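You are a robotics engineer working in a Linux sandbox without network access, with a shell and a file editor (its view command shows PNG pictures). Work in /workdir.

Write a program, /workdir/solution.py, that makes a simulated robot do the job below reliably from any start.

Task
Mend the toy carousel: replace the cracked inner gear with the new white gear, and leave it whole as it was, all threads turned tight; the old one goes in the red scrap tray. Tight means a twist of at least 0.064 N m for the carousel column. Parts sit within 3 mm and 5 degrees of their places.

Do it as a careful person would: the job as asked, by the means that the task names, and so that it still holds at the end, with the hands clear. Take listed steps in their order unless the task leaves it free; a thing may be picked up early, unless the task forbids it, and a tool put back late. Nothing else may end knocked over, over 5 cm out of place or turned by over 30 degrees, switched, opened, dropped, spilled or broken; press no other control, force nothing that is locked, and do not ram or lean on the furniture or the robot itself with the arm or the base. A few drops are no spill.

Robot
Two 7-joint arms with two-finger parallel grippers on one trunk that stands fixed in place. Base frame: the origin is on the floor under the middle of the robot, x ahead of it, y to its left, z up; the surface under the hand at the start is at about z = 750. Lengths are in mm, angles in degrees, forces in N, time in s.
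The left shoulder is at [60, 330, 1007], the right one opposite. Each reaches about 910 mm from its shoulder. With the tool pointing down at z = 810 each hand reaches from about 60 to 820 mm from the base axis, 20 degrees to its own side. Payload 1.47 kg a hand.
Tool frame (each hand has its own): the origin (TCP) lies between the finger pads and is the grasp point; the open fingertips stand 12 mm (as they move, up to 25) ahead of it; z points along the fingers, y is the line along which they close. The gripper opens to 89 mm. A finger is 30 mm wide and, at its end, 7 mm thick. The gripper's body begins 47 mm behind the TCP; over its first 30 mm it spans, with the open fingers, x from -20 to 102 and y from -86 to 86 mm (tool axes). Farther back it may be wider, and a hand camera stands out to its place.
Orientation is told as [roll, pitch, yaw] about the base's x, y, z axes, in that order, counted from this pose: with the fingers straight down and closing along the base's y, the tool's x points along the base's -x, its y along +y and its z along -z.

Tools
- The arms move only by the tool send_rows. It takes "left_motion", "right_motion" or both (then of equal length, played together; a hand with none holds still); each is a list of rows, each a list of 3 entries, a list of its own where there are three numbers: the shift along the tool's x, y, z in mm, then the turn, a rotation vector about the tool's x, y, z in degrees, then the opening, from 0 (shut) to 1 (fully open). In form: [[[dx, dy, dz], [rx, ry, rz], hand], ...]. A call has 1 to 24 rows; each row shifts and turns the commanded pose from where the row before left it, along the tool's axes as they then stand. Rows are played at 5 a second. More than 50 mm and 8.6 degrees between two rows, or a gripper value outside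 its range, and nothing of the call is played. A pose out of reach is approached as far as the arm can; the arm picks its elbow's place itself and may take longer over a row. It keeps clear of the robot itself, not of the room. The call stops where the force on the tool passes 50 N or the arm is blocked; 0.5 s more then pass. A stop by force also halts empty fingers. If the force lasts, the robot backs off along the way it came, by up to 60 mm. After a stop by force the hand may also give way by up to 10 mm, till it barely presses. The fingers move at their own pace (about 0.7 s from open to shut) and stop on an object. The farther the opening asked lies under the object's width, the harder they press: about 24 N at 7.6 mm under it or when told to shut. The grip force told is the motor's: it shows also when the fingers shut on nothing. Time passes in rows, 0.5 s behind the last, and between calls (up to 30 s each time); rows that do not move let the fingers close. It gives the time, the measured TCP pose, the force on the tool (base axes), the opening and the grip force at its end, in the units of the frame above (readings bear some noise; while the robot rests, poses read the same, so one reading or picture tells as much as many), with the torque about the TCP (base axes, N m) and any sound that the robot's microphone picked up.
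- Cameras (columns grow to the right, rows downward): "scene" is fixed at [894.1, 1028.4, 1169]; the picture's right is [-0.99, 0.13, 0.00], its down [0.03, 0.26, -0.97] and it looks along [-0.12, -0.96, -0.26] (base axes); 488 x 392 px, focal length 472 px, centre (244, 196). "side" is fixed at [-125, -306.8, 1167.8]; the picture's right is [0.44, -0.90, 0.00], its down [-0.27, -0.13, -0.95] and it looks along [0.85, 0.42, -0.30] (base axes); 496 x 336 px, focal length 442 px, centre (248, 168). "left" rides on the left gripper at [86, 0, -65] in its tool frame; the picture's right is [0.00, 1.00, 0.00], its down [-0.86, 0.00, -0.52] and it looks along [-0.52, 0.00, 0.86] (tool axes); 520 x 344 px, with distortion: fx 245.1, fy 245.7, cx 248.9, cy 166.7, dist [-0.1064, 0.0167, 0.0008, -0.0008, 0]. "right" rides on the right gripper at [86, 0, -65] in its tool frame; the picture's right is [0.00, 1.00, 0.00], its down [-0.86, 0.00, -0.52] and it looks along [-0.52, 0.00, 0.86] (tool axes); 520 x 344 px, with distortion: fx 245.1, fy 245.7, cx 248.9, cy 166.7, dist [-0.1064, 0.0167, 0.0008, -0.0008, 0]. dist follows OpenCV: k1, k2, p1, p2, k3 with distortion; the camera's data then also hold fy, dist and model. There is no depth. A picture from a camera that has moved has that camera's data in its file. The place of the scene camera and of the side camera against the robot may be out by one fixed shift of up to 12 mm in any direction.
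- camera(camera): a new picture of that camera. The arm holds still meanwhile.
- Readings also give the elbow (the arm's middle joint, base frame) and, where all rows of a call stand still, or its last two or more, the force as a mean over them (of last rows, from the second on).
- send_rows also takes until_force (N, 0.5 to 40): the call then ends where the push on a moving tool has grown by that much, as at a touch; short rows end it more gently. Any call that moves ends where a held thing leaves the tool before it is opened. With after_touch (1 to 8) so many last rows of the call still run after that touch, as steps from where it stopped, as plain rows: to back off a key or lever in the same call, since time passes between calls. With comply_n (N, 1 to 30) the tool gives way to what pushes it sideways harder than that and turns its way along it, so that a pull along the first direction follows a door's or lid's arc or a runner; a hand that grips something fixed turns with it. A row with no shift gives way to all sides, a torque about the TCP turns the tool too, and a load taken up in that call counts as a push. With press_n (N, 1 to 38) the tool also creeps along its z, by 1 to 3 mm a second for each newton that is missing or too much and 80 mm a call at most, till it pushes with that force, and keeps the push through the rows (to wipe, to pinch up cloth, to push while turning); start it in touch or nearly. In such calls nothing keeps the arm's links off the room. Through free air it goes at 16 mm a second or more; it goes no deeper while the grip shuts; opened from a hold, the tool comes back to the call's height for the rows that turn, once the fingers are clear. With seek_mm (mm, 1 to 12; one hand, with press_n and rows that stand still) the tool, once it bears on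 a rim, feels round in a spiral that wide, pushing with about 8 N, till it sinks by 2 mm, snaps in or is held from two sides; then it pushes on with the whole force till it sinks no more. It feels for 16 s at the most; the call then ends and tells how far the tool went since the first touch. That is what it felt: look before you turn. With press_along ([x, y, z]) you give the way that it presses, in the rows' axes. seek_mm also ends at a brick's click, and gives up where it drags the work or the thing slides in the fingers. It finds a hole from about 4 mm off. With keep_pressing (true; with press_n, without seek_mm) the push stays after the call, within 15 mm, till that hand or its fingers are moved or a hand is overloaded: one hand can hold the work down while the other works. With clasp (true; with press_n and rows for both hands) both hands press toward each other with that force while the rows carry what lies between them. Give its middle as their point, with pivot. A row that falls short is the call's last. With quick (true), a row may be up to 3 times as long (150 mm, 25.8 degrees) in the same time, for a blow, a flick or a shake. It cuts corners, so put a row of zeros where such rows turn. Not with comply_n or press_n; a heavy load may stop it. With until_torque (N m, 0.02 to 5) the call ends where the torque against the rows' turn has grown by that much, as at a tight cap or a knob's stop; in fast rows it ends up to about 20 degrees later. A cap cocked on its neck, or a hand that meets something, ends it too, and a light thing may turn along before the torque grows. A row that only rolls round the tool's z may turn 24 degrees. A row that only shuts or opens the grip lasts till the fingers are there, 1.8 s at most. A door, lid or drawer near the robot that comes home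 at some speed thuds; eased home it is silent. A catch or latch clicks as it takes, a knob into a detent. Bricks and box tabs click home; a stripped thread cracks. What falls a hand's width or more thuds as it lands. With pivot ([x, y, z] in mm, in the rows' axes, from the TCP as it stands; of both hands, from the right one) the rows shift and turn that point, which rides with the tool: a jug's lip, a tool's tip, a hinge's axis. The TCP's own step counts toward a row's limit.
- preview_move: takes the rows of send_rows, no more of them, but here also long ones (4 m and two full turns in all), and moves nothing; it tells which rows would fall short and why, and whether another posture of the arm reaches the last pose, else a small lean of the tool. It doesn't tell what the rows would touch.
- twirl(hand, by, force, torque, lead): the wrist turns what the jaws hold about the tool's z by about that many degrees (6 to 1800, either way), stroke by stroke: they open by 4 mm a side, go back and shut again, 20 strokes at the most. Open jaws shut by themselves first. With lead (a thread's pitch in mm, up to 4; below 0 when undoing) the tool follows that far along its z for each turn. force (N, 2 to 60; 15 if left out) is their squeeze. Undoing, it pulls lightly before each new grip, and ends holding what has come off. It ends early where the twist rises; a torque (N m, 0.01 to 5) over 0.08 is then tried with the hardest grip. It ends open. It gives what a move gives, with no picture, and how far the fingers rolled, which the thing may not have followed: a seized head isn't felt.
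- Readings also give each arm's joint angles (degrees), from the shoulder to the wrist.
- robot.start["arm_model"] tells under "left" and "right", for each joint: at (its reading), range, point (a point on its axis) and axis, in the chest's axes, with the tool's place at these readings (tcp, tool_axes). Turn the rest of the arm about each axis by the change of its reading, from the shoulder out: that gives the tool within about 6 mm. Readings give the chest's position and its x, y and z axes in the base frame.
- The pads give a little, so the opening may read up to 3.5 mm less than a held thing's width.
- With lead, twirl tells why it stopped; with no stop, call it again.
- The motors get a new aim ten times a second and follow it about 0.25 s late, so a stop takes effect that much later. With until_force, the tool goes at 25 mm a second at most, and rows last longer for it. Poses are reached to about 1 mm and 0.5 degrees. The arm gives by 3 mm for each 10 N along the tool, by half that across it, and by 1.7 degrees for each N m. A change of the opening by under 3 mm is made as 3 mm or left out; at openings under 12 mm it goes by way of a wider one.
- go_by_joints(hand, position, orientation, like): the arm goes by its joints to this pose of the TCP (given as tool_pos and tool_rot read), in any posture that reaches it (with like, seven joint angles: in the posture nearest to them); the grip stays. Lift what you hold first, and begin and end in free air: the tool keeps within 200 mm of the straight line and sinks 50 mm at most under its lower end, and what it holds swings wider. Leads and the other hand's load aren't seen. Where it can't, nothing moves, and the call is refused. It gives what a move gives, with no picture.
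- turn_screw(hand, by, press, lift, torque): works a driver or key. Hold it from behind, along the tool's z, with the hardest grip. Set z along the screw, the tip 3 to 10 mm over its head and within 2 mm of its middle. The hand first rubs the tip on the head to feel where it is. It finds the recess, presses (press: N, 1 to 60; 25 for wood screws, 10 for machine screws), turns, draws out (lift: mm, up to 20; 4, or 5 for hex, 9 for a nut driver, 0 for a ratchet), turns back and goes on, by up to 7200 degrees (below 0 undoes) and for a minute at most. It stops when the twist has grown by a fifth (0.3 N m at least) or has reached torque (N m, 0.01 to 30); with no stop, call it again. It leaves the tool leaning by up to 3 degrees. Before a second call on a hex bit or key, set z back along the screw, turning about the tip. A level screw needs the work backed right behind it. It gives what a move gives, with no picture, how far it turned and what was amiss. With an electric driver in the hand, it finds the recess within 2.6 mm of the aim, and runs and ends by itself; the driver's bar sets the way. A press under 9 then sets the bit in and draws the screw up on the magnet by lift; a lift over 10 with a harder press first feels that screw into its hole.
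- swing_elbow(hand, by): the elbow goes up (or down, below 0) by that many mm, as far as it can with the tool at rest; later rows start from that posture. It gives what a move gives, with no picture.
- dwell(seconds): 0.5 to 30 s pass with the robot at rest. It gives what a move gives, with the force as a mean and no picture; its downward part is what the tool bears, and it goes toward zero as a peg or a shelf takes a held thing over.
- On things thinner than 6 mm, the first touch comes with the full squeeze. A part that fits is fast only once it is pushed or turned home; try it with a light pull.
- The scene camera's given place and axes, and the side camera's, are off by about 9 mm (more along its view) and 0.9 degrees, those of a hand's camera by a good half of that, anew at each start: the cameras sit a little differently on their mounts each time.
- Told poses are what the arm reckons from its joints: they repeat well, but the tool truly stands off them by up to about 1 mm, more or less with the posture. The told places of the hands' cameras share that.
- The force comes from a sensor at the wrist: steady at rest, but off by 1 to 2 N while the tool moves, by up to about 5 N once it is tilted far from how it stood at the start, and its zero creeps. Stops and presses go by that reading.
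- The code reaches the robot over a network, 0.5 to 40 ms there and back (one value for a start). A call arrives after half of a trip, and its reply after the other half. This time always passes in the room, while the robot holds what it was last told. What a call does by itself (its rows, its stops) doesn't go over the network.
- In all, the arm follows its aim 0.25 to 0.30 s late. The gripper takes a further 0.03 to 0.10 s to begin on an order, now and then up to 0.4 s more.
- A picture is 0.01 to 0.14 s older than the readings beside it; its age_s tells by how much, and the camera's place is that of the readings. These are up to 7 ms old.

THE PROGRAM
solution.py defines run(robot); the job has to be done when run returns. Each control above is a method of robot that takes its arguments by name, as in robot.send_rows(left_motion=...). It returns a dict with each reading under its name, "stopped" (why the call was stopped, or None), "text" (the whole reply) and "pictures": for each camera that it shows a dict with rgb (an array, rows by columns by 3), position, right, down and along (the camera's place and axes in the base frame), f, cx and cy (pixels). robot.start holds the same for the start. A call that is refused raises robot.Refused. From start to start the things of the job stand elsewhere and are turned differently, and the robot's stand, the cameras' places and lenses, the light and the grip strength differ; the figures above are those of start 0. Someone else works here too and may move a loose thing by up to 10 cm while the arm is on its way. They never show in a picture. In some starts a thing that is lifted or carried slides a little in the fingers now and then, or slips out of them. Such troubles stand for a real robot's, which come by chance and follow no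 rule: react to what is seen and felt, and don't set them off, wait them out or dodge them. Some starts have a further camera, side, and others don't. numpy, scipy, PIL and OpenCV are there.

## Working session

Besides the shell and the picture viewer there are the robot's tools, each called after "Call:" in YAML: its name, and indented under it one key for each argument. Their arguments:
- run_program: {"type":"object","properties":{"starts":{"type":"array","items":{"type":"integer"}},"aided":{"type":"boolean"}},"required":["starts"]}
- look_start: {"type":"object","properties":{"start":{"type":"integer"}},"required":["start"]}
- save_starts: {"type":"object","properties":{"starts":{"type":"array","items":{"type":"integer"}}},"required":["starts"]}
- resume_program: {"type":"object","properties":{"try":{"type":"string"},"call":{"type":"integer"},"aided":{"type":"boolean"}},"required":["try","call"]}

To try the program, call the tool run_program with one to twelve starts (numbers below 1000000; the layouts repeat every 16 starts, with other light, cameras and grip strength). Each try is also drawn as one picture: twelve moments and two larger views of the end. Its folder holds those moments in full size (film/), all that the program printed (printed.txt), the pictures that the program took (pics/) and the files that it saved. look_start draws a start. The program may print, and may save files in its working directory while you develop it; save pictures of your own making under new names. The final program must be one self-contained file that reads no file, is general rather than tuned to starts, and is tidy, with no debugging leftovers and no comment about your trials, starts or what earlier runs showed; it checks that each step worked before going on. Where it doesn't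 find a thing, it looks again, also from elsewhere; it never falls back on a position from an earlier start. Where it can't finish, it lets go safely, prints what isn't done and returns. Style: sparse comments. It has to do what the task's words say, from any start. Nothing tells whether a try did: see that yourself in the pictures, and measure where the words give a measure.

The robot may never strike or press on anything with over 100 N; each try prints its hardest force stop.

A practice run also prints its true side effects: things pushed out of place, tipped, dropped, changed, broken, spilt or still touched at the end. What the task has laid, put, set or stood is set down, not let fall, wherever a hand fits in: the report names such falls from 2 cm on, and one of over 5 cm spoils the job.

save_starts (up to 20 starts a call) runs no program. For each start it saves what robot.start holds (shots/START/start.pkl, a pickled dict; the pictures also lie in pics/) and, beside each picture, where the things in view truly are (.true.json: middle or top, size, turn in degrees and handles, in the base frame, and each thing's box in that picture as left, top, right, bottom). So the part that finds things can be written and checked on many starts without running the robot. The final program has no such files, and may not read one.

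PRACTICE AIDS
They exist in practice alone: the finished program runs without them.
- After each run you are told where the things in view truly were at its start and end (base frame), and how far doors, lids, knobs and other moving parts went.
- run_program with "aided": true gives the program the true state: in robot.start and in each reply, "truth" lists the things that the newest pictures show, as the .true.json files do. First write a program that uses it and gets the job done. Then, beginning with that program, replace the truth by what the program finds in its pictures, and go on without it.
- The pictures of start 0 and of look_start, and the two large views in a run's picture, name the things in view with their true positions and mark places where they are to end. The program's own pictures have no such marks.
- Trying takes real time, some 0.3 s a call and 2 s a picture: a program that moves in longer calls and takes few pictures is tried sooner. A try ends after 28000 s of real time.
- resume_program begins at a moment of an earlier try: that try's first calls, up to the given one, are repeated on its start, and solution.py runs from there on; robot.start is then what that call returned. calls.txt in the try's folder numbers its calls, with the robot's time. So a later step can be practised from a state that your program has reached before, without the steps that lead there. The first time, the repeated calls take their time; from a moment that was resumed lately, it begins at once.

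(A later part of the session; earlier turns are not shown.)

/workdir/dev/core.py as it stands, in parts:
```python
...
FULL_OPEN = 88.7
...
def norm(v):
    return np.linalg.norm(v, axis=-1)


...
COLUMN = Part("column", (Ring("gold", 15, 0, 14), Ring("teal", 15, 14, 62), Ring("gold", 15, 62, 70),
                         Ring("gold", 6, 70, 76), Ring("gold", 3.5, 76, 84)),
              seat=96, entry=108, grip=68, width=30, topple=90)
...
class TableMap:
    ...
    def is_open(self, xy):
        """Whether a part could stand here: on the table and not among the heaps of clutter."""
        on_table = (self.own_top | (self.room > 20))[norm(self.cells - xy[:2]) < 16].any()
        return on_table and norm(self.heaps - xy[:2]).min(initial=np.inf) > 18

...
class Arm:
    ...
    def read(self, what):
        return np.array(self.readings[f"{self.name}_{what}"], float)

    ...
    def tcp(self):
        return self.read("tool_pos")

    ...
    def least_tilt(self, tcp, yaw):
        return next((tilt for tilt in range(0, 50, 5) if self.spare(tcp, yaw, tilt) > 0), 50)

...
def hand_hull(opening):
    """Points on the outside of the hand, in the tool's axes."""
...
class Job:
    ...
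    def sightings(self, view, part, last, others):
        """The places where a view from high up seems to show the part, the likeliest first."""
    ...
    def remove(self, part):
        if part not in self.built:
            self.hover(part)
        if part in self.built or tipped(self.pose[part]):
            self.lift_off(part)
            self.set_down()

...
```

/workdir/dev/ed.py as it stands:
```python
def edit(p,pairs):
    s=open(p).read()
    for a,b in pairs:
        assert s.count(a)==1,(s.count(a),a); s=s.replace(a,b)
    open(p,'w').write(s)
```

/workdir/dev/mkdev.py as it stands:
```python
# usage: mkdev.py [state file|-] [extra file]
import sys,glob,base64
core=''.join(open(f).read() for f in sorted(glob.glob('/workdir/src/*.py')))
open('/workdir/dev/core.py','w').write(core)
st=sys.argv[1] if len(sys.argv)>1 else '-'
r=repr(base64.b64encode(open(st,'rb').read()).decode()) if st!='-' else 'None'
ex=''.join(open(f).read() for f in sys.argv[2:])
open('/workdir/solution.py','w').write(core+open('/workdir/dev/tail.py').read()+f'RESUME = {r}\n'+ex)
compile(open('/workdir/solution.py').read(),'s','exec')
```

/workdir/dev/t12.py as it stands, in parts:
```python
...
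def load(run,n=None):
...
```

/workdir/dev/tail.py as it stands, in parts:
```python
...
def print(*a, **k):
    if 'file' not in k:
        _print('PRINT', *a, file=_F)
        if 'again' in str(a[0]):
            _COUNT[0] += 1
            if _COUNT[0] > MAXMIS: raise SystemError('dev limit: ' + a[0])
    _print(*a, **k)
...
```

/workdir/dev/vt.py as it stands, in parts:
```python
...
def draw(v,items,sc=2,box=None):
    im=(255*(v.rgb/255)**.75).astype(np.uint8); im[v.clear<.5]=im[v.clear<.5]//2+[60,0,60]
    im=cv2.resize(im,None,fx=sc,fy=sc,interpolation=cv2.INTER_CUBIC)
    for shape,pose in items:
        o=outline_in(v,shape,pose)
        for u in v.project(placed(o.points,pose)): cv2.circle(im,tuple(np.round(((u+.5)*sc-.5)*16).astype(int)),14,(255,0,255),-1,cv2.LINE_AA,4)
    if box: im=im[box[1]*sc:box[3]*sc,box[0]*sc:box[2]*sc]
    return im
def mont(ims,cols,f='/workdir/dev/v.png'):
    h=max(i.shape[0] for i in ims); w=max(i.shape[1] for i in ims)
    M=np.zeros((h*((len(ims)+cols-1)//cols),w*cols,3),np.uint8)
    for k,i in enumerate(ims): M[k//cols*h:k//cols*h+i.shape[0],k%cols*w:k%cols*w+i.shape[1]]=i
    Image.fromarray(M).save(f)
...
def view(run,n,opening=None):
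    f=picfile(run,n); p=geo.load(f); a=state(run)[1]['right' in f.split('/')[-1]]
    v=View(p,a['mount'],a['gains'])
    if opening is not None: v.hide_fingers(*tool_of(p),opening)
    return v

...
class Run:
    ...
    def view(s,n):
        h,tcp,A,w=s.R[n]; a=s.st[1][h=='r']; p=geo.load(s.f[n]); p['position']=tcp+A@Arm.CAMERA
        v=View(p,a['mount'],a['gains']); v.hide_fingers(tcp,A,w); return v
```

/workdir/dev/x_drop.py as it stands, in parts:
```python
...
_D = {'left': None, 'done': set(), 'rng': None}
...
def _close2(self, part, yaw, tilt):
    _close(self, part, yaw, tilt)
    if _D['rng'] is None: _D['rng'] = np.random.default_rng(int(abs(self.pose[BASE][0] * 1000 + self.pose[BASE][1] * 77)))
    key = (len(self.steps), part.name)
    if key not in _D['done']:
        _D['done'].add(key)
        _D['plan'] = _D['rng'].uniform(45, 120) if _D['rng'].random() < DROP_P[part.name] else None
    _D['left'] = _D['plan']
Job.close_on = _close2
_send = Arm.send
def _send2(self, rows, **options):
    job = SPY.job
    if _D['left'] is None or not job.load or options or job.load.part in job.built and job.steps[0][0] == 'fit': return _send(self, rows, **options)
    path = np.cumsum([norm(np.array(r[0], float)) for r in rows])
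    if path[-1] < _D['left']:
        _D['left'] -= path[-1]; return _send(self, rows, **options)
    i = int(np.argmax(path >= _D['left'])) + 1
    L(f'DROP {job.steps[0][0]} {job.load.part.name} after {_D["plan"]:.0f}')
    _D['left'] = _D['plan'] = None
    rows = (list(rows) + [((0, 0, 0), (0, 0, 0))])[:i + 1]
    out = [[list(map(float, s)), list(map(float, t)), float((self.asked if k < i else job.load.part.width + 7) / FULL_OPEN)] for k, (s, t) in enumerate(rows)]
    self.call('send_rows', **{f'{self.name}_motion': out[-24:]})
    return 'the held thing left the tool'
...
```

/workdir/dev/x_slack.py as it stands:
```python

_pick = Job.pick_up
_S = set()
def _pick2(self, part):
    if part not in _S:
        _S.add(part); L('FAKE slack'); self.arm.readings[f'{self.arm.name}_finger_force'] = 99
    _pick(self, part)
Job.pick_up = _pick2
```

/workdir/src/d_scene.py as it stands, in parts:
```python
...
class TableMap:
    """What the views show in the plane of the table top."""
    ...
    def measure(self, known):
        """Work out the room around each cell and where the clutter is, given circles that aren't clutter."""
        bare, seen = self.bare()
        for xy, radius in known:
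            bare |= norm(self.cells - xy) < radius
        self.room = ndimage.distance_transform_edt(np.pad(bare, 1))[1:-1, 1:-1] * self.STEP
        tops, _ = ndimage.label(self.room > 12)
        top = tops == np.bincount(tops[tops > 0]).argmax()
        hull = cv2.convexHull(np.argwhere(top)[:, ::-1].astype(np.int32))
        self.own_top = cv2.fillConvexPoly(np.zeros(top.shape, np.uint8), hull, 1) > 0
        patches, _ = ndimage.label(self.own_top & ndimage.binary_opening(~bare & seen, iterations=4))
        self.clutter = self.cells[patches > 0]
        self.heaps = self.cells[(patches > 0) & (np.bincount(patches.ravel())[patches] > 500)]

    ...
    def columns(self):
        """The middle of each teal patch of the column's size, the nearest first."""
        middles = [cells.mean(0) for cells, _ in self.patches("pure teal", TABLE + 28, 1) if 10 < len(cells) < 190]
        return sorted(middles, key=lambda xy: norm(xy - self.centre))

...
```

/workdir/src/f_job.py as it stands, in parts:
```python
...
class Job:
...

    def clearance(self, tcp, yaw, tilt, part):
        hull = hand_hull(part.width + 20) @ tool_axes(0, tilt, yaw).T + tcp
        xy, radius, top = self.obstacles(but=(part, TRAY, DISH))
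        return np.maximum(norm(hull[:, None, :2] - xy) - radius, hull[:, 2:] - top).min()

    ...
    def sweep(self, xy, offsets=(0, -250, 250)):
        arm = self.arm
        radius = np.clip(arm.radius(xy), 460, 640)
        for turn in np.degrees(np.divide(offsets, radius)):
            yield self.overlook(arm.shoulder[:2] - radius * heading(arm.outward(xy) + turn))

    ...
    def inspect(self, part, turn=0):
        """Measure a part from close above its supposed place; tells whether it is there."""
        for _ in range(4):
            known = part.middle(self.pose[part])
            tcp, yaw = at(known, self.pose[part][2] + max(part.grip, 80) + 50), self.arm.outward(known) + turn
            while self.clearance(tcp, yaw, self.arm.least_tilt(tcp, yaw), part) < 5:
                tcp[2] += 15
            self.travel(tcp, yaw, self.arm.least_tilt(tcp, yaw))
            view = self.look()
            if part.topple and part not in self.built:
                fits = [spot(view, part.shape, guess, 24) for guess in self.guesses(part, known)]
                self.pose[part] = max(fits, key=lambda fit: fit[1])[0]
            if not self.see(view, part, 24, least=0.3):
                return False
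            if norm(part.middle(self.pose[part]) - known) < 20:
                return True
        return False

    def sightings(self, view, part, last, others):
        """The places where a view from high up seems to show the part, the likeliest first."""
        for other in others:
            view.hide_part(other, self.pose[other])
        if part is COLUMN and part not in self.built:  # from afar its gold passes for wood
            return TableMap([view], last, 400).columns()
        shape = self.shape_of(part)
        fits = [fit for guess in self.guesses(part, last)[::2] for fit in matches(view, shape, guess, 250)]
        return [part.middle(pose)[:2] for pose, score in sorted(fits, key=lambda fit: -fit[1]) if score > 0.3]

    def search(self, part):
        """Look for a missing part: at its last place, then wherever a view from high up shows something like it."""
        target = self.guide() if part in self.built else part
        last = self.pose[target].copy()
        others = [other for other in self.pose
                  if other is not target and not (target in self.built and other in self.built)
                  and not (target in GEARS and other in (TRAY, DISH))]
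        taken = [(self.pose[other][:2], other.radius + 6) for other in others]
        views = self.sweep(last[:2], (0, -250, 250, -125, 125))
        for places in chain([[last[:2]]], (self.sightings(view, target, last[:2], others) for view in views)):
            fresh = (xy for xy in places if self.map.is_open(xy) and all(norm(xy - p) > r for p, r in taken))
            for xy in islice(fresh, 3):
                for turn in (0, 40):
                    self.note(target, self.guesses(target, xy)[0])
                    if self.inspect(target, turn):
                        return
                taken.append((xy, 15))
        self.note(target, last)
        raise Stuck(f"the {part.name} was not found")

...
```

```bash
cd /workdir; awk '/DROP/{f=1} f' runs/045_start141/log.txt | grep -v "spot gold r24" | cut -c1-170 | head -60
```

```text
DROP take off column after 119
#133 t168 l7  p[469.9 429.4 978.8] r[-0.1 0.2 131.3] F[-0.1 0.1 0.1] T[-0.010 0.000 -0.010] w37.6 f0.0  heard: thud
PRINT the column slipped out of the fingers; trying again
> back_off
#134 t170 l1  p[469.9 429.3 978.8] r[-0.1 0.2 131.3] F[-0.1 0.2 0.2] T[-0.020 -0.020 -0.010] w18.4 f0.0  
#135 t170 l1  p[469.9 429.3 978.8] r[-0.1 0.2 131.3] F[-0.1 0.0 0.2] T[0.010 0.000 -0.010] w36.4 f0.2  
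#136 t171 l1  p[470.0 429.2 1003.8] r[-0.1 0.2 131.3] F[-0.1 -0.2 -0.4] T[0.040 0.000 -0.020] w36.4 f0.1  
#137 t172 l1  p[469.3 429.2 1028.2] r[-0.1 0.2 131.3] F[0.0 0.2 -0.1] T[-0.010 0.000 -0.010] w36.4 f0.1  
> recover column
> search column
#138 t173 l4  p[469.2 429.6 1149.6] r[-0.1 0.2 131.3] F[0.5 0.3 -0.5] T[-0.040 0.070 -0.010] w36.4 f0.1  
#139 t176 l10  p[467.3 429.5 1150.8] r[0.3 31.1 -166.2] F[-0.7 0.4 0.0] T[-0.020 -0.080 -0.030] w36.4 f0.1  
#140 t177 l1  p[467.7 429.3 1149.6] r[0.3 31.0 -166.4] F[0.0 -0.1 -0.2] T[0.030 -0.010 0.000] w36.4 f0.1  
#141 pic left
#142 t178 l6  p[459.3 203.8 1149.7] r[-0.2 31.1 162.3] F[-0.1 0.0 0.2] T[0.040 0.020 -0.010] w36.4 f0.1  
#143 t179 l1  p[459.7 203.5 1149.6] r[0.0 31.2 162.3] F[0.1 0.3 0.0] T[-0.020 0.030 -0.030] w36.4 f0.2  
#144 pic left
#145 t183 l10  p[358.1 625.7 1150.1] r[-0.1 31.1 -135.3] F[-0.3 0.0 0.0] T[0.020 -0.040 -0.020] w36.4 f0.0  
#146 t184 l1  p[357.9 626.5 1149.8] r[-0.1 31.1 -135.3] F[0.0 0.2 0.1] T[-0.020 0.000 -0.010] w36.4 f0.1  
#147 pic left
> inspect column
#148 t188 l13  p[818.4 622.2 915.7] r[-0.8 35.2 -158.1] F[-0.4 -1.4 0.6] T[0.020 0.040 0.000] w40.0 f0.3 STOP the force on the tool passed its limit at 52 N (the readings
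PRINT the hand did not get where it was sent (stopped in row 13 (left hand): the force on the tool passed its limit at 52 N (the readings are from after the stop); the co
> back_off
#149 t189 l1  p[817.8 623.0 916.1] r[-0.8 35.3 -158.1] F[-1.1 -1.8 0.6] T[0.030 -0.020 0.000] w36.9 f0.2  
#150 t190 l1  p[817.3 624.0 915.8] r[-0.8 35.3 -158.1] F[-0.5 -1.1 0.5] T[0.020 -0.040 -0.010] w54.8 f0.0  
#151 t191 l1  p[817.5 623.9 940.8] r[-0.1 35.6 -158.2] F[-0.7 0.2 0.2] T[0.000 -0.090 -0.040] w54.8 f0.0  
#152 t192 l1  p[817.7 624.1 966.0] r[-0.1 35.6 -158.2] F[0.1 -0.1 0.1] T[0.030 0.020 -0.010] w54.8 f0.2  
> recover column
> search column
> inspect column
#153 t193 l2  p[840.1 619.1 911.5] r[-1.2 36.4 -159.4] F[-1.8 -1.0 1.0] T[0.130 0.000 0.110] w62.0 f1.3 STOP the force on the tool passed its limit at 50 N (the readings 
PRINT the hand did not get where it was sent (stopped in row 2 (left hand): the force on the tool passed its limit at 50 N (the readings are from after the stop); the com
> back_off
#154 t194 l1  p[838.8 621.1 911.9] r[-1.3 36.5 -159.4] F[-1.4 -0.9 1.9] T[0.070 -0.080 0.010] w57.2 f0.5  
#155 t195 l24 until_force=3 p[837.5 622.2 909.0] r[-0.2 36.6 -159.7] F[-2.9 -1.7 2.4] T[0.030 -0.050 -0.030] w52.0 f0.0 STOP TOUCH as was asked; the commanded pose now li
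#156 t197 l1  p[836.9 621.5 909.7] r[-0.3 36.6 -159.7] F[-1.5 -2.1 0.5] T[0.030 -0.070 0.000] w71.2 f0.1  
#157 t198 l1  p[838.8 622.3 931.0] r[0.4 36.2 -159.3] F[-1.0 -0.9 0.6] T[0.150 -0.110 0.050] w70.4 f0.0  
#158 t199 l1  p[838.2 621.3 958.5] r[0.4 36.4 -159.3] F[-0.4 0.5 0.1] T[-0.060 -0.030 -0.060] w70.0 f0.1  
> recover column
> search column
> inspect column
#159 t200 l2  p[846.1 606.3 882.3] r[-0.1 34.9 -160.4] F[-2.9 -1.4 0.9] T[0.030 -0.030 0.040] w72.4 f0.3  
#160 t201 l1  p[846.3 606.6 881.9] r[-0.1 35.0 -160.4] F[-4.2 -1.4 3.1] T[-0.020 -0.050 -0.030] w72.8 f1.2  
#161 t202 l1  p[846.4 606.6 881.9] r[0.0 35.0 -160.4] F[-4.1 -1.5 3.0] T[-0.010 -0.050 -0.030] w72.8 f1.7  
#162 pic left
  other tub lid
  other storage tub
  other plush puppy
  other carousel leaflet
  other light button
  other clear pencil case lid
   see column False [794.7 568.2 764.8 0.0] moved 0.0 ERR [436.7 85.2] true [358.0, 483.0, 765.0] yaw 108.0 tilt 90
> inspect column
#163 t206 l1  p[846.4 606.6 882.0] r[0.0 34.8 -160.3] F[-4.2 -1.6 1.3] T[-0.020 -0.040 0.020] w72.8 f0.8  
#164 t208 l6  p[846.7 608.5 885.1] r[0.1 44.8 -120.7] F[-1.4 -0.1 2.1] T[-0.030 -0.080 -0.070] w70.4 f0.1  
#165 t208 l1  p[847.2 608.1 884.2] r[0.5 45.2 -120.4] F[-0.3 0.7 5.7] T[-0.060 -0.230 -0.030] w70.8 f1.0  
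#166 t209 l1  p[847.4 607.9 884.2] r[0.4 45.4 -120.5] F[-0.4 0.5 5.6] T[-0.070 -0.240 -0.050] w70.8 f1.2  
#167 pic left
   see column False [846.4 561.6 764.8 0.0] moved 0.0 ERR [488.4 78.6] true [358.0, 483.0, 765.0] yaw 108.0 tilt 90
```

View /workdir/runs/045_start141/film.png

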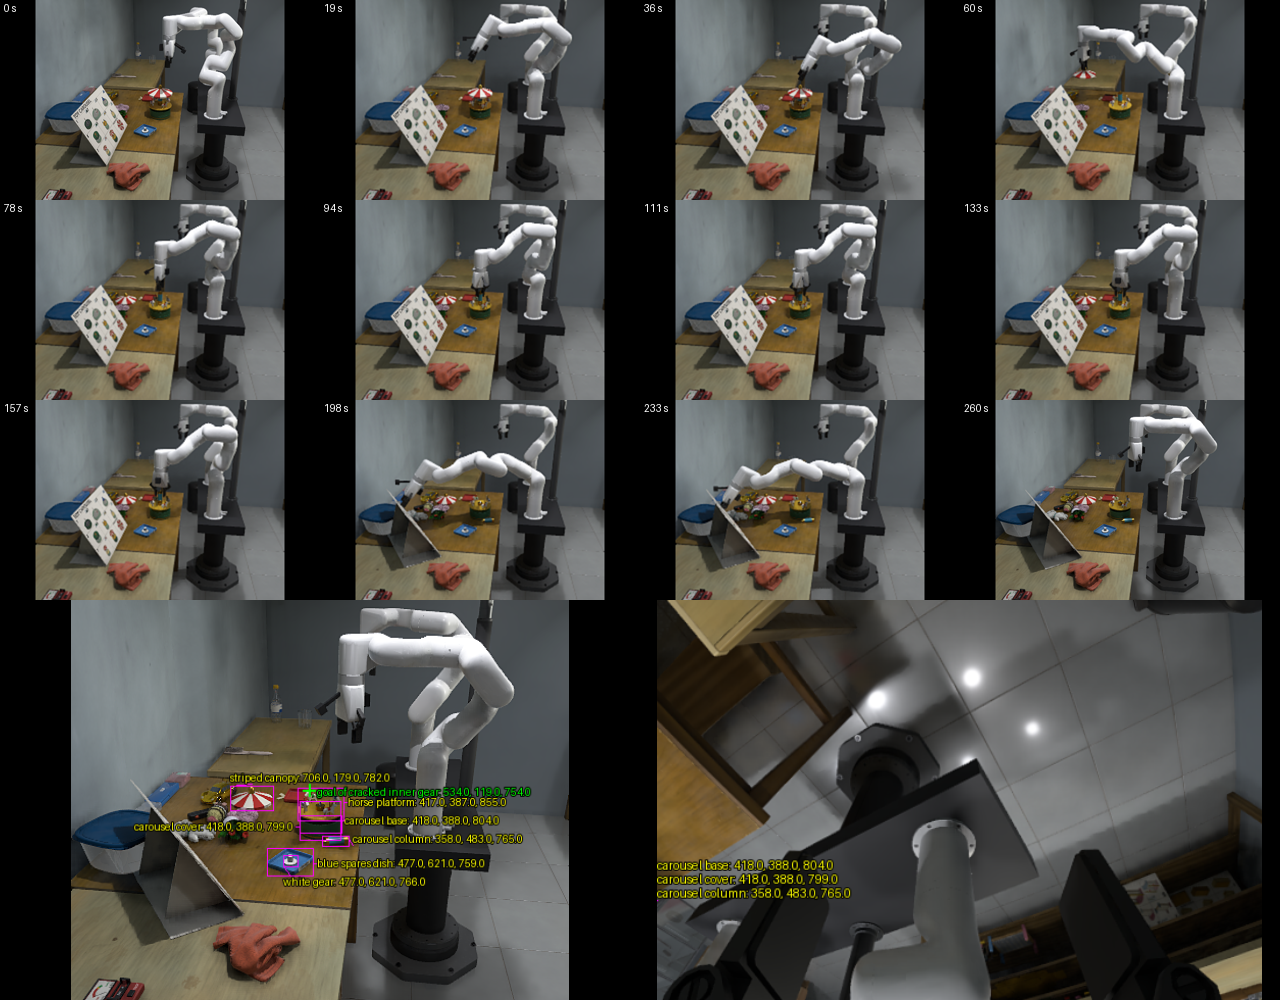

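```bash
cd /workdir; cat > dev/t57.py <<'E'
from t53 import *
run='045_start141'; R=Run(run); f=sorted(glob.glob(f'/workdir/runs/{run}/state_*.bin'),key=lambda f:int(f.split('_')[-1][:-4]))[-1]
j=load(run,int(f.split('_')[-1][:-4])); j.built.remove(COLUMN)
others=[o for o in j.pose if o is not COLUMN]; ims=[]
for n in (141,144,147):
    v=R.view(n); c=j.sightings(v,COLUMN,np.array([470,429.]),others); print(n,c,[j.map.is_open(x) for x in c]); ims.append(draw(v,[],1))
m=j.map; im=np.zeros(m.room.shape+(3,),np.uint8); im[m.room>0]=(120,90,30); im[m.room>20]=(200,160,60); im[m.own_top,2]=150
for xy in m.heaps: im[tuple(((xy-m.cells[0,0])/4).round().astype(int))]=(255,0,0)
for xy in ((846,607),(358,483)): k=((xy-m.cells[0,0])/4).round().astype(int); im[k[0]-2:k[0]+3,k[1]-2:k[1]+3]=(0,255,0)
ims.append(cv2.resize(im[::-1,::-1],(344,344)))
mont(ims,2)
E
cd dev; python t57.py
```

```text
141 [array([685.5 , 819.67])] [np.False_]
144 [] []
147 [array([702., 625.]), array([610.55, 761.91]), array([845.67, 608.67]), array([709.44, 780.44])] [np.False_, np.False_, np.True_, np.False_]
```

View /workdir/dev/v.png

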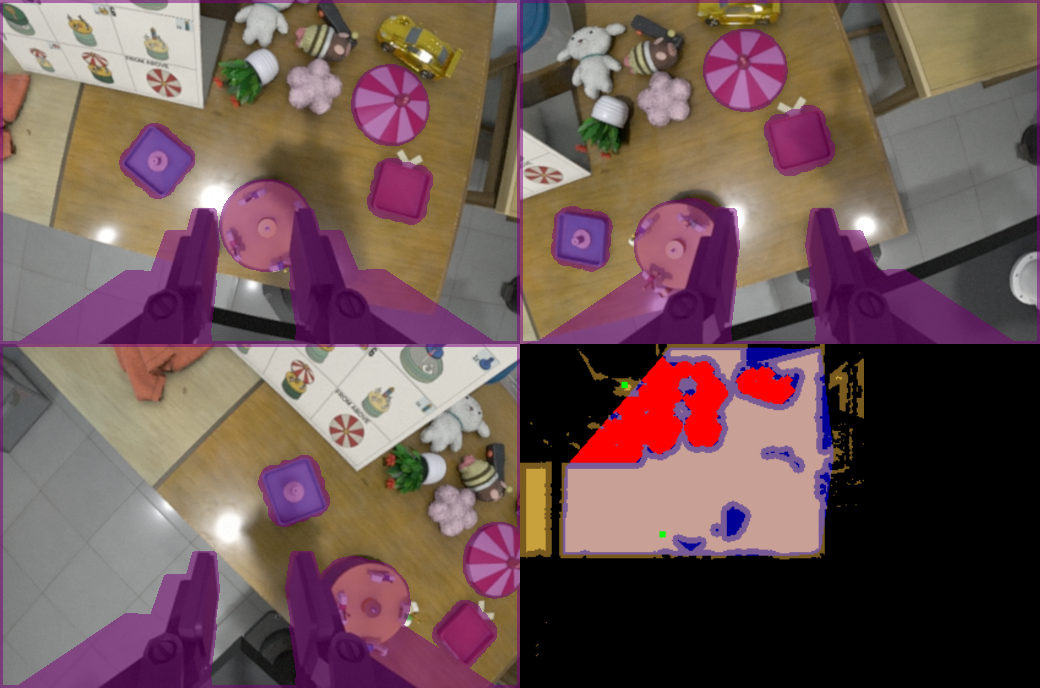

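```bash
cd /workdir; cat > dev/t58.py <<'E'
from t12 import *
import collections
out=collections.defaultdict(list)
for d in sorted(glob.glob('/workdir/runs/03[589]_*')+glob.glob('/workdir/runs/04[0125]_*')):
    run=d.split('/')[-1]; j=load(run); m=j.map
    tops,n=ndimage.label(m.room>12); main=np.bincount(tops[tops>0]).argmax()
    for k in range(1,n+1):
        s=tops==k
        if k!=main and m.room[s].max()>20:
            c=m.cells[s][m.room[s].argmax()]
            out[int(run.split('start')[1])%16].append(f'{s.sum()}:{m.room[s].max():.0f}@{c[0]:.0f},{c[1]:.0f}{"*" if m.own_top[s].mean()>.5 else ""}')
for k in sorted(out): print(k,*out[k])
E
cd dev; python t58.py
```

```text
0 1034:60@292,-499 313:33@396,-383 38:20@860,-135* 1768:68@932,501 1001:59@291,-498 49:20@407,-394 1271:69@891,-374 48:24@867,-134* 1666:68@931,502 929:59@292,-499 188:26@388,-375 2273:88@944,-471 1644:65@932,501 57:25@868,-131* 954:59@292,-499 87:22@416,-391 53:24@868,-131* 1671:65@932,501 947:59@292,-498 1152:68@888,-374 33:22@876,-134 1611:65@932,502 771:56@288,-502 110:29@388,-378 42:22@436,-414 157:32@676,-526 1300:66@892,-374 1633:65@932,502
1 1121:44@335,890 44:22@767,426* 1142:44@331,891 1146:44@327,890 1147:44@327,890 379:31@867,-162 42:23@763,422* 1118:44@335,891
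2 472:47@356,-409 157:28@812,-425 712:47@1060,-241 33:20@944,-61* 1803:68@1000,579 113:23@1100,-1 512:46@360,-409 239:31@468,-317 94:28@748,643 157:34@824,-417 694:48@1064,-237 1848:67@1000,579 40:23@1112,7 591:52@359,-405 172:30@479,-329 243:36@831,-421 43:22@939,-65* 1898:65@999,575 426:46@360,-409 168:32@820,-425 611:49@1064,-237 1763:65@1000,575 377:44@356,-414 117:25@456,-294 129:28@808,-430 823:48@1060,-246 29:20@944,-66* 1843:64@1004,574
3 246:37@324,-431 63:22@820,-443 36:22@908,-99* 1973:67@968,537 407:45@1032,-267 329:40@337,-430 209:31@829,-438 49:24@897,-98* 2134:68@969,542 442:47@1057,-250 208:36@325,-435 123:28@817,-439 43:22@913,-99* 2135:64@969,537 567:48@1025,-283 231:36@325,-434 45:20@821,-442 45:23@901,-98* 2171:65@969,538 531:49@1021,-282
4 975:62@359,-623 43:23@483,-683 122:27@1071,253 856:59@362,-623 92:26@438,-523 73:23@1062,245 865:57@366,-622 192:34@1066,262 856:59@367,-622 72:28@451,-526 41:22@479,-682 89:23@1067,250
5 1698:64@604,612 71:22@1188,-276 1659:66@607,614 1682:64@604,612 68:23@1132,-304 74:23@1188,-276 1667:67@607,614
6 84:25@387,-447 78:27@387,-599 756:49@983,365 192:34@359,-592 94:25@379,-456 555:48@1035,308 106:27@387,-447 94:28@379,-599 564:44@983,357 109:28@384,-594 49:23@384,-454 521:43@988,354
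7 1778:68@608,612 332:38@1200,-284 1832:68@608,612 42:22@1120,-40 376:39@1200,-284 114:30@1208,132 1778:67@608,616 327:36@1204,-284 1804:67@608,611 315:37@1200,-285 127:29@1204,115
8 215:36@359,-470 1593:57@1007,486 778:49@1063,-314 229:36@363,-470 1889:63@1003,510 27:20@947,-130 604:48@1063,-310 389:41@367,-461 1897:67@1003,511 35:22@947,-133 656:46@1063,-309 230:36@363,-470 78:28@771,594 28:20@947,-134 1997:64@1003,502 602:50@1063,-310
9 384:44@301,-469 244:34@777,-477 47:23@877,-133* 2088:68@929,507 70:25@1185,387 317:40@293,-473 117:29@753,-481 2058:68@933,507 36:22@873,-133* 53:23@1185,387 291:40@293,-472 183:29@777,-480 40:22@877,-132* 2002:64@933,504 63:24@1185,388 300:40@293,-473 167:30@769,-481 43:22@873,-137* 2099:68@933,511
10 1008:56@969,382 827:50@978,369 1166:59@970,390 64:26@398,-442 711:48@978,362 82:22@1098,502 856:51@973,370
11 117:28@286,-521 828:51@922,-433 32:20@874,-201 1871:68@934,431 55:23@1046,-137 65:26@290,-522 40:23@370,-418 926:54@922,-438 2181:62@930,426 28:20@874,-206 31:22@1054,-142 63:24@290,-525 955:56@910,-437 2138:64@930,431 30:20@878,-205 69:25@290,-521 812:51@914,-433 2100:66@934,431
12 1387:60@251,1104 731:48@819,468 1455:57@266,1103 107:27@838,615 1464:57@247,1103 82:28@535,111 785:48@815,463 1450:60@242,1104 38:20@746,608* 64:25@794,64
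13 1387:52@334,899 1269:52@342,900 57:23@834,604 1355:52@341,900 33:22@761,424* 47:22@829,588 1403:52@341,895 40:22@757,419* 84:28@837,595 58:24@869,-89
14 1544:65@967,534 2187:66@967,535 26:20@899,-96* 2252:65@967,536 76:25@1083,-244 2014:62@963,535 61:25@1083,-249
15 1228:48@340,894 42:20@764,426* 1278:48@332,894 42:20@764,426* 84:29@824,-94 1238:48@336,894 1238:48@336,894 1276:48@336,894 169:28@868,-158 50:23@756,418* 67:24@868,-94
```

```bash
cd /workdir; PYTHONPATH=dev python - <<'E'
from ed import edit
edit('src/d_scene.py',[('''        top = tops == np.bincount(tops[tops > 0]).argmax()
''','''        areas = np.bincount(tops[tops > 0])
        self.room[areas[tops] < 500] = 0
        top = tops == areas.argmax()
''')])
edit('src/f_job.py',[('''    def clearance(self, tcp, yaw, tilt, part):
        hull = hand_hull(part.width + 20) @''','''    def clearance(self, tcp, yaw, tilt, part, opening=None):
        hull = hand_hull(opening or part.width + 20) @'''),
('self.arm.least_tilt(tcp, yaw), part) < 5:','self.arm.least_tilt(tcp, yaw), part, FULL_OPEN) < 5:'),
('TableMap([view], last, 400).columns()','TableMap([view], last, 240).columns()'),
('''        views = self.sweep(last[:2], (0, -250, 250, -125, 125))
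''','''        self.arm.asked = FULL_OPEN
        views = self.sweep(last[:2], (0, -250, 250, -125, 125))
'''),
])
E
grep -n "self.search\|self.visit(" src/f_job.py; sed -n '/^    def search/,/^    def visit/p' src/f_job.py; cat dev/x_tip.py | head -40
```

```text
352:            self.search(part)
373:            self.search(part)
416:                self.search(part)
624:            self.visit(BASE)
784:            self.visit(guide)
    def search(self, part):
        """Look for a missing part: at its last place, then wherever a view from high up shows something like it."""
        target = self.guide() if part in self.built else part
        last = self.pose[target].copy()
        others = [other for other in self.pose
                  if other is not target and not (target in self.built and other in self.built)
                  and not (target in GEARS and other in (TRAY, DISH))]
        taken = [(self.pose[other][:2], other.radius + 6) for other in others]
        self.arm.asked = FULL_OPEN
        views = self.sweep(last[:2], (0, -250, 250, -125, 125))
        for places in chain([[last[:2]]], (self.sightings(view, target, last[:2], others) for view in views)):
            fresh = (xy for xy in places if self.map.is_open(xy) and all(norm(xy - p) > r for p, r in taken))
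            for xy in islice(fresh, 3):
                for turn in (0, 40):
                    self.note(target, self.guesses(target, xy)[0])
                    if self.inspect(target, turn):
                        return
                taken.append((xy, 15))
        self.note(target, last)
        raise Stuck(f"the {part.name} was not found")

    def visit(self, part):
def lay(job, part, turn, r):
    """put the part down tipped"""
    arm = job.arm
    t0, t1 = (0, 30) if part is WHEEL else (-25, 65)
    if part is COLUMN: t0, t1 = 65, -25
    job.lift_off(part)
    if job.load.tilt != t0:
        job.load.tilt0 = job.load.tilt
        xy = np.array(PLACE); job.carry(at(xy, job.table + 28), arm.outward(xy)); job.touch_down(job.table); job.release(); job.pose[part][2] = job.table; job.withdraw()
        job.see(job.look(), part, 24); pose = job.pose[part]; yaw = arm.outward(pose)
        tcp = grip_point(part, pose, yaw, t0); arm.asked = part.width + 20
        job.travel(tcp + (0, 0, 50), yaw, t0); job.go(tcp, step=10); job.close_on(part, yaw, t0)
        job.go(arm.aim + (0, 0, 30))
    xy = np.array(PLACE)
    job.travel(at(xy, job.table + 90), arm.outward(xy) + turn, t1)
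    job.go(at(arm.aim, job.table + 65)); job.lower(job.table + 5)
    p = job.load_pose(); job.load = None; arm.grip(part.width + 18); job.withdraw()
    L('LAID', f1(p)); job.pose[part] = upright(p, job.table)
def EXPERIMENT(robot):
    job = Job(robot)
    for part, turn, sign in CASES:
        L('=== case', part.name, turn, sign)
        lay(job, part, turn, sign)
        job.lost = part
        job.insist = lambda *a: _insist(job, *a)
        job.insist(job.remove, part)
        L('DONE', f1(job.pose[part]))
```

```bash
cd /workdir; python - <<'E'
s=open('dev/x_drop.py').read()
s=s.replace("uniform(45, 120)","uniform(26, 100)").replace("    _D['left'] = _D['plan']\n","    _D['left'] = _D['plan']; _D['xy'] = self.arm.tcp[:2]\n")
s=s.replace("    if path[-1] < _D['left']:","    if norm((self.aim + self.aim_axes @ np.sum([r[0] for r in rows], axis=0))[:2] - _D['xy']) > 25:\n        _D['left'] = _D['plan'] = None; return _send(self, rows, **options)\n    if path[-1] < _D['left']:")
s=s.replace(s.split('\n')[1],"DROP_P = {'canopy': .3, 'column': .9, 'platform': .3, 'cover': .2, 'drive wheel': .4, 'cracked gear': .3, 'white gear': .4}")
s=s.replace("    if key not in _D['done']:\n","    if key not in _D['done'] and not (part is COLUMN and part in self.built):\n").replace("    _D['left'] = _D['plan']; ","    _D['left'] = _D.get('plan'); ")
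open('dev/x_drop2.py','w').write(s)
E
awk 'length>120' src/*.py; python dev/mkdev.py - dev/x_drop2.py dev/x_slack.py
```

```text
(no output)
```

Call:
run_program:
  starts: [141,142,143,144,145,146]
  aided: true

```text
start 141: the program ran to its end; ended at 902 s after 754 calls; force stops 0; side effects: none; picture: runs/046_start141/film.png
truly, at the start (base frame, mm): carousel base middle [417.0, 387.0, 804.0], turned -143.0 degrees; white gear middle [477.0, 621.0, 766.0], turned -115.0 degrees; carousel cover middle [417.0, 387.0, 799.0], turned -143.0 degrees; horse platform middle [417.0, 387.0, 855.0], turned -143.0 degrees; striped canopy middle [417.0, 387.0, 941.0], turned -143.0 degrees; carousel column middle [417.0, 387.0, 888.0], turned -143.0 degrees; scrap tray top [534.0, 119.0, 754.0], turned -92.0 degrees; red scrap tray middle [534.0, 119.0, 759.0], turned -92.0 degrees; blue spares dish middle [477.0, 621.0, 759.0], turned -115.0 degrees
truly, at the end (base frame, mm): carousel base middle [418.0, 386.0, 804.0], turned -149.0 degrees; white gear middle [387.0, 367.0, 782.0], turned -139.0 degrees; carousel cover middle [418.0, 387.0, 799.0], turned -150.0 degrees; horse platform middle [418.0, 386.0, 855.0], turned 153.0 degrees; striped canopy middle [418.0, 386.0, 941.0], turned -142.0 degrees; carousel column middle [418.0, 386.0, 888.0], turned 17.0 degrees; cracked inner gear middle [533.0, 120.0, 766.0], turned 156.0 degrees; scrap tray top [534.0, 119.0, 754.0], turned -92.0 degrees; blue spares dish middle [478.0, 621.0, 759.0], turned -115.0 degrees
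truly, parts that move: rear wheels turns from 0 (shut) to 360 (open) degrees: 0 at the start, 0 to 0 on the way, 0 at the end; front wheels turns from 0 (shut) to 360 (open) degrees: 0 at the start, 0 to 0 on the way, 0 at the end; pink box lid turns from 0 (shut) to 115 (open) degrees: -0 at the start, -0 to -0 on the way, -0 at the end; drive stick turns from 0 (shut) to 25 (open) degrees: -0 at the start, -0 to -0 on the way, -0 at the end
the drive wheel slipped out of the fingers; trying again
the white gear slid in the fingers; trying again
the white gear slipped out of the fingers; trying again
the drive wheel slid in the fingers; trying again
the drive wheel slipped out of the fingers; trying again
the cover slid in the fingers; trying again
the cover slipped out of the fingers; trying again
the platform slid in the fingers; trying again
the column slid in the fingers; trying again
the column slipped out of the fingers; trying again
the canopy slid in the fingers; trying again

start 142: the program ran to its end; ended at 668 s after 534 calls; force stops 0; side effects: none; picture: runs/046_start142/film.png
truly, at the start (base frame, mm): carousel base middle [628.0, 159.0, 804.0], turned -170.0 degrees; white gear middle [863.0, 266.0, 766.0], turned -157.0 degrees; carousel cover middle [628.0, 159.0, 799.0], turned -170.0 degrees; horse platform middle [628.0, 159.0, 855.0], turned -170.0 degrees; striped canopy middle [628.0, 159.0, 941.0], turned -170.0 degrees; carousel column middle [628.0, 159.0, 888.0], turned -170.0 degrees; scrap tray top [559.0, -46.0, 754.0], turned -107.0 degrees; red scrap tray middle [559.0, -46.0, 759.0], turned -107.0 degrees; plush flower middle [808.0, -99.0, 768.0]
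truly, at the end (base frame, mm): carousel base middle [619.0, 160.0, 804.0], turned -172.0 degrees; white gear middle [583.0, 155.0, 782.0], turned -122.0 degrees; carousel cover middle [619.0, 160.0, 799.0], turned -169.0 degrees; horse platform middle [619.0, 160.0, 855.0], turned -169.0 degrees; striped canopy middle [780.0, 71.0, 782.0], turned -173.0 degrees; carousel column middle [654.0, -80.0, 765.0], turned 166.0 degrees; cracked inner gear middle [557.0, -45.0, 766.0], turned 132.0 degrees; scrap tray top [559.0, -46.0, 754.0], turned -107.0 degrees
truly, parts that move: drive stick turns from 0 (shut) to 25 (open) degrees: -0 at the start, -0 to -0 on the way, -0 at the end; front wheels turns from 0 (shut) to 360 (open) degrees: 0 at the start, 0 to 0 on the way, 0 at the end; rear wheels turns from 0 (shut) to 360 (open) degrees: 0 at the start, 0 to 0 on the way, 0 at the end
the white gear slid in the fingers; trying again
the drive wheel slid in the fingers; trying again
the drive wheel slipped out of the fingers; trying again
the cover slid in the fingers; trying again
the platform slid in the fingers; trying again
the column slid in the fingers; trying again
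the column slipped out of the fingers; trying again
Stopped: the column is out of reach.
Not done: fit the column; fit the canopy

start 143: the program ran to its end; ended at 690 s after 539 calls; force stops 0; side effects: none; picture: runs/046_start143/film.png
truly, at the start (base frame, mm): carousel base middle [468.0, 378.0, 804.0], turned -113.0 degrees; white gear middle [463.0, 651.0, 766.0], turned -92.0 degrees; carousel cover middle [468.0, 378.0, 799.0], turned -113.0 degrees; horse platform middle [468.0, 378.0, 855.0], turned -113.0 degrees; striped canopy middle [468.0, 378.0, 941.0], turned -113.0 degrees; carousel column middle [468.0, 378.0, 888.0], turned -113.0 degrees; scrap tray top [478.0, 125.0, 754.0], turned -87.0 degrees; red scrap tray middle [478.0, 125.0, 759.0], turned -87.0 degrees; blue spares dish middle [463.0, 651.0, 759.0], turned -92.0 degrees
truly, at the end (base frame, mm): carousel base middle [468.0, 378.0, 804.0], turned -113.0 degrees; white gear middle [454.0, 344.0, 782.0], turned -63.0 degrees; carousel cover middle [467.0, 377.0, 799.0], turned -111.0 degrees; horse platform middle [468.0, 378.0, 855.0], turned -99.0 degrees; striped canopy middle [357.0, 514.0, 782.0], turned -88.0 degrees; carousel column middle [511.0, 475.0, 792.0], turned -62.0 degrees; cracked inner gear middle [474.0, 125.0, 766.0], turned 154.0 degrees; scrap tray top [478.0, 125.0, 754.0], turned -87.0 degrees; blue spares dish middle [463.0, 651.0, 759.0], turned -92.0 degrees
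truly, parts that move: drive stick turns from 0 (shut) to 25 (open) degrees: -0 at the start, -0 to -0 on the way, -0 at the end; front wheels turns from 0 (shut) to 360 (open) degrees: 0 at the start, 0 to 0 on the way, 0 at the end; rear wheels turns from 0 (shut) to 360 (open) degrees: 0 at the start, 0 to 0 on the way, 0 at the end; light button slides from 0 (shut) to 3 (open) mm: -0 at the start, -0 to -0 on the way, -0 at the end
the white gear slid in the fingers; trying again
the drive wheel slid in the fingers; trying again
the cover slid in the fingers; trying again
the platform slid in the fingers; trying again
the column slid in the fingers; trying again
the column slipped out of the fingers; trying again
the hand did not get where it was sent (out of reach); trying again
the hand did not get where it was sent (out of reach); trying again
the hand did not get where it was sent (out of reach); trying again
Stopped: the hand did not get where it was sent (out of reach).
Not done: fit the column; fit the canopy

start 144: the program ran to its end; ended at 700 s after 548 calls; force stops 0; side effects: none; picture: runs/046_start144/film.png
truly, at the start (base frame, mm): carousel base middle [592.0, 6.0, 804.0], turned -122.0 degrees; white gear middle [806.0, 197.0, 766.0], turned -134.0 degrees; carousel cover middle [592.0, 6.0, 799.0], turned -122.0 degrees; horse platform middle [592.0, 6.0, 855.0], turned -122.0 degrees; striped canopy middle [592.0, 6.0, 941.0], turned -122.0 degrees; carousel column middle [592.0, 6.0, 888.0], turned -122.0 degrees; scrap tray top [498.0, -185.0, 754.0], turned -160.0 degrees; red scrap tray middle [498.0, -185.0, 759.0], turned -160.0 degrees
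truly, at the end (base frame, mm): carousel base middle [592.0, 6.0, 804.0], turned -122.0 degrees; white gear middle [573.0, -25.0, 782.0], turned -63.0 degrees; carousel cover middle [591.0, 6.0, 799.0], turned -123.0 degrees; horse platform middle [592.0, 5.0, 855.0], turned -121.0 degrees; striped canopy middle [801.0, 358.0, 782.0], turned -88.0 degrees; carousel column middle [633.0, -107.0, 765.0], turned -56.0 degrees; cracked inner gear middle [498.0, -185.0, 766.0], turned -49.0 degrees; scrap tray top [498.0, -185.0, 754.0], turned -160.0 degrees
truly, parts that move: drive stick turns from 0 (shut) to 25 (open) degrees: -0 at the start, -0 to -0 on the way, -0 at the end; rear wheels turns from 0 (shut) to 360 (open) degrees: 0 at the start, 0 to 0 on the way, 0 at the end; front wheels turns from 0 (shut) to 360 (open) degrees: 0 at the start, 0 to 0 on the way, 0 at the end
the white gear slid in the fingers; trying again
the drive wheel slid in the fingers; trying again
the cover slid in the fingers; trying again
the platform slid in the fingers; trying again
the platform slipped out of the fingers; trying again
the column slid in the fingers; trying again
the column slipped out of the fingers; trying again
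Stopped: the column is out of reach.
Not done: fit the column; fit the canopy

start 145: the program ran to its end; ended at 733 s after 626 calls; force stops 0; side effects: none; picture: runs/046_start145/film.png
truly, at the start (base frame, mm): carousel base middle [479.0, 370.0, 804.0], turned -72.0 degrees; white gear middle [476.0, 582.0, 766.0], turned -85.0 degrees; carousel cover middle [479.0, 370.0, 799.0], turned -72.0 degrees; horse platform middle [479.0, 370.0, 855.0], turned -72.0 degrees; striped canopy middle [479.0, 370.0, 941.0], turned -72.0 degrees; carousel column middle [479.0, 370.0, 888.0], turned -72.0 degrees; scrap tray top [532.0, 147.0, 754.0], turned -79.0 degrees; red scrap tray middle [532.0, 147.0, 759.0], turned -79.0 degrees; blue spares dish middle [476.0, 582.0, 759.0], turned -85.0 degrees
truly, at the end (base frame, mm): carousel base middle [479.0, 371.0, 804.0], turned -72.0 degrees; white gear middle [490.0, 336.0, 782.0], turned -141.0 degrees; carousel cover middle [479.0, 371.0, 799.0], turned -74.0 degrees; horse platform middle [479.0, 371.0, 855.0], turned -71.0 degrees; striped canopy middle [479.0, 371.0, 941.0], turned -73.0 degrees; carousel column middle [479.0, 371.0, 889.0], turned 109.0 degrees; cracked inner gear middle [533.0, 146.0, 766.0], turned -21.0 degrees; scrap tray top [532.0, 147.0, 754.0], turned -79.0 degrees; blue spares dish middle [476.0, 582.0, 759.0], turned -85.0 degrees
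truly, parts that move: drive stick turns from 0 (shut) to 25 (open) degrees: -0 at the start, -0 to -0 on the way, -0 at the end; light button slides from 0 (shut) to 3 (open) mm: -0 at the start, -0 to -0 on the way, -0 at the end; front wheels turns from 0 (shut) to 360 (open) degrees: 0 at the start, 0 to 0 on the way, 0 at the end; rear wheels turns from 0 (shut) to 360 (open) degrees: 0 at the start, 0 to 0 on the way, 0 at the end
the drive wheel slipped out of the fingers; trying again
the white gear slid in the fingers; trying again
the drive wheel slid in the fingers; trying again
the cover slid in the fingers; trying again
the platform slid in the fingers; trying again
the column slid in the fingers; trying again
the column slipped out of the fingers; trying again
the canopy slid in the fingers; trying again

start 146: the program ran to its end; ended at 712 s after 595 calls; force stops 0; side effects: carousel column on the floor; picture: runs/046_start146/film.png
truly, at the start (base frame, mm): carousel base middle [656.0, 107.0, 804.0], turned -131.0 degrees; white gear middle [874.0, 251.0, 766.0], turned -107.0 degrees; carousel cover middle [656.0, 107.0, 799.0], turned -131.0 degrees; horse platform middle [656.0, 107.0, 855.0], turned -131.0 degrees; striped canopy middle [656.0, 107.0, 941.0], turned -131.0 degrees; carousel column middle [656.0, 107.0, 888.0], turned -131.0 degrees; scrap tray top [608.0, -82.0, 754.0], turned -143.0 degrees; red scrap tray middle [608.0, -82.0, 759.0], turned -143.0 degrees
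truly, at the end (base frame, mm): carousel base middle [656.0, 107.0, 804.0], turned -130.0 degrees; white gear middle [633.0, 79.0, 782.0], turned -53.0 degrees; carousel cover middle [657.0, 107.0, 799.0], turned -134.0 degrees; horse platform middle [657.0, 106.0, 855.0], turned -119.0 degrees; striped canopy middle [824.0, 402.0, 782.0], turned -105.0 degrees; carousel column middle [221.0, 730.0, 15.0], turned 50.0 degrees; cracked inner gear middle [608.0, -82.0, 766.0], turned 143.0 degrees; scrap tray top [608.0, -82.0, 754.0], turned -143.0 degrees
truly, parts that move: drive stick turns from 0 (shut) to 25 (open) degrees: -0 at the start, -0 to -0 on the way, -0 at the end; front wheels turns from 0 (shut) to 360 (open) degrees: 0 at the start, 0 to 0 on the way, 0 at the end; rear wheels turns from 0 (shut) to 360 (open) degrees: 0 at the start, 0 to 0 on the way, 0 at the end
the platform slipped out of the fingers; trying again
the white gear slid in the fingers; trying again
the drive wheel slid in the fingers; trying again
the drive wheel slipped out of the fingers; trying again
the cover slid in the fingers; trying again
the platform slid in the fingers; trying again
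the platform slipped out of the fingers; trying again
the column slid in the fingers; trying again
the column slipped out of the fingers; trying again
Stopped: the column was not found.
Not done: fit the column; fit the canopy
```

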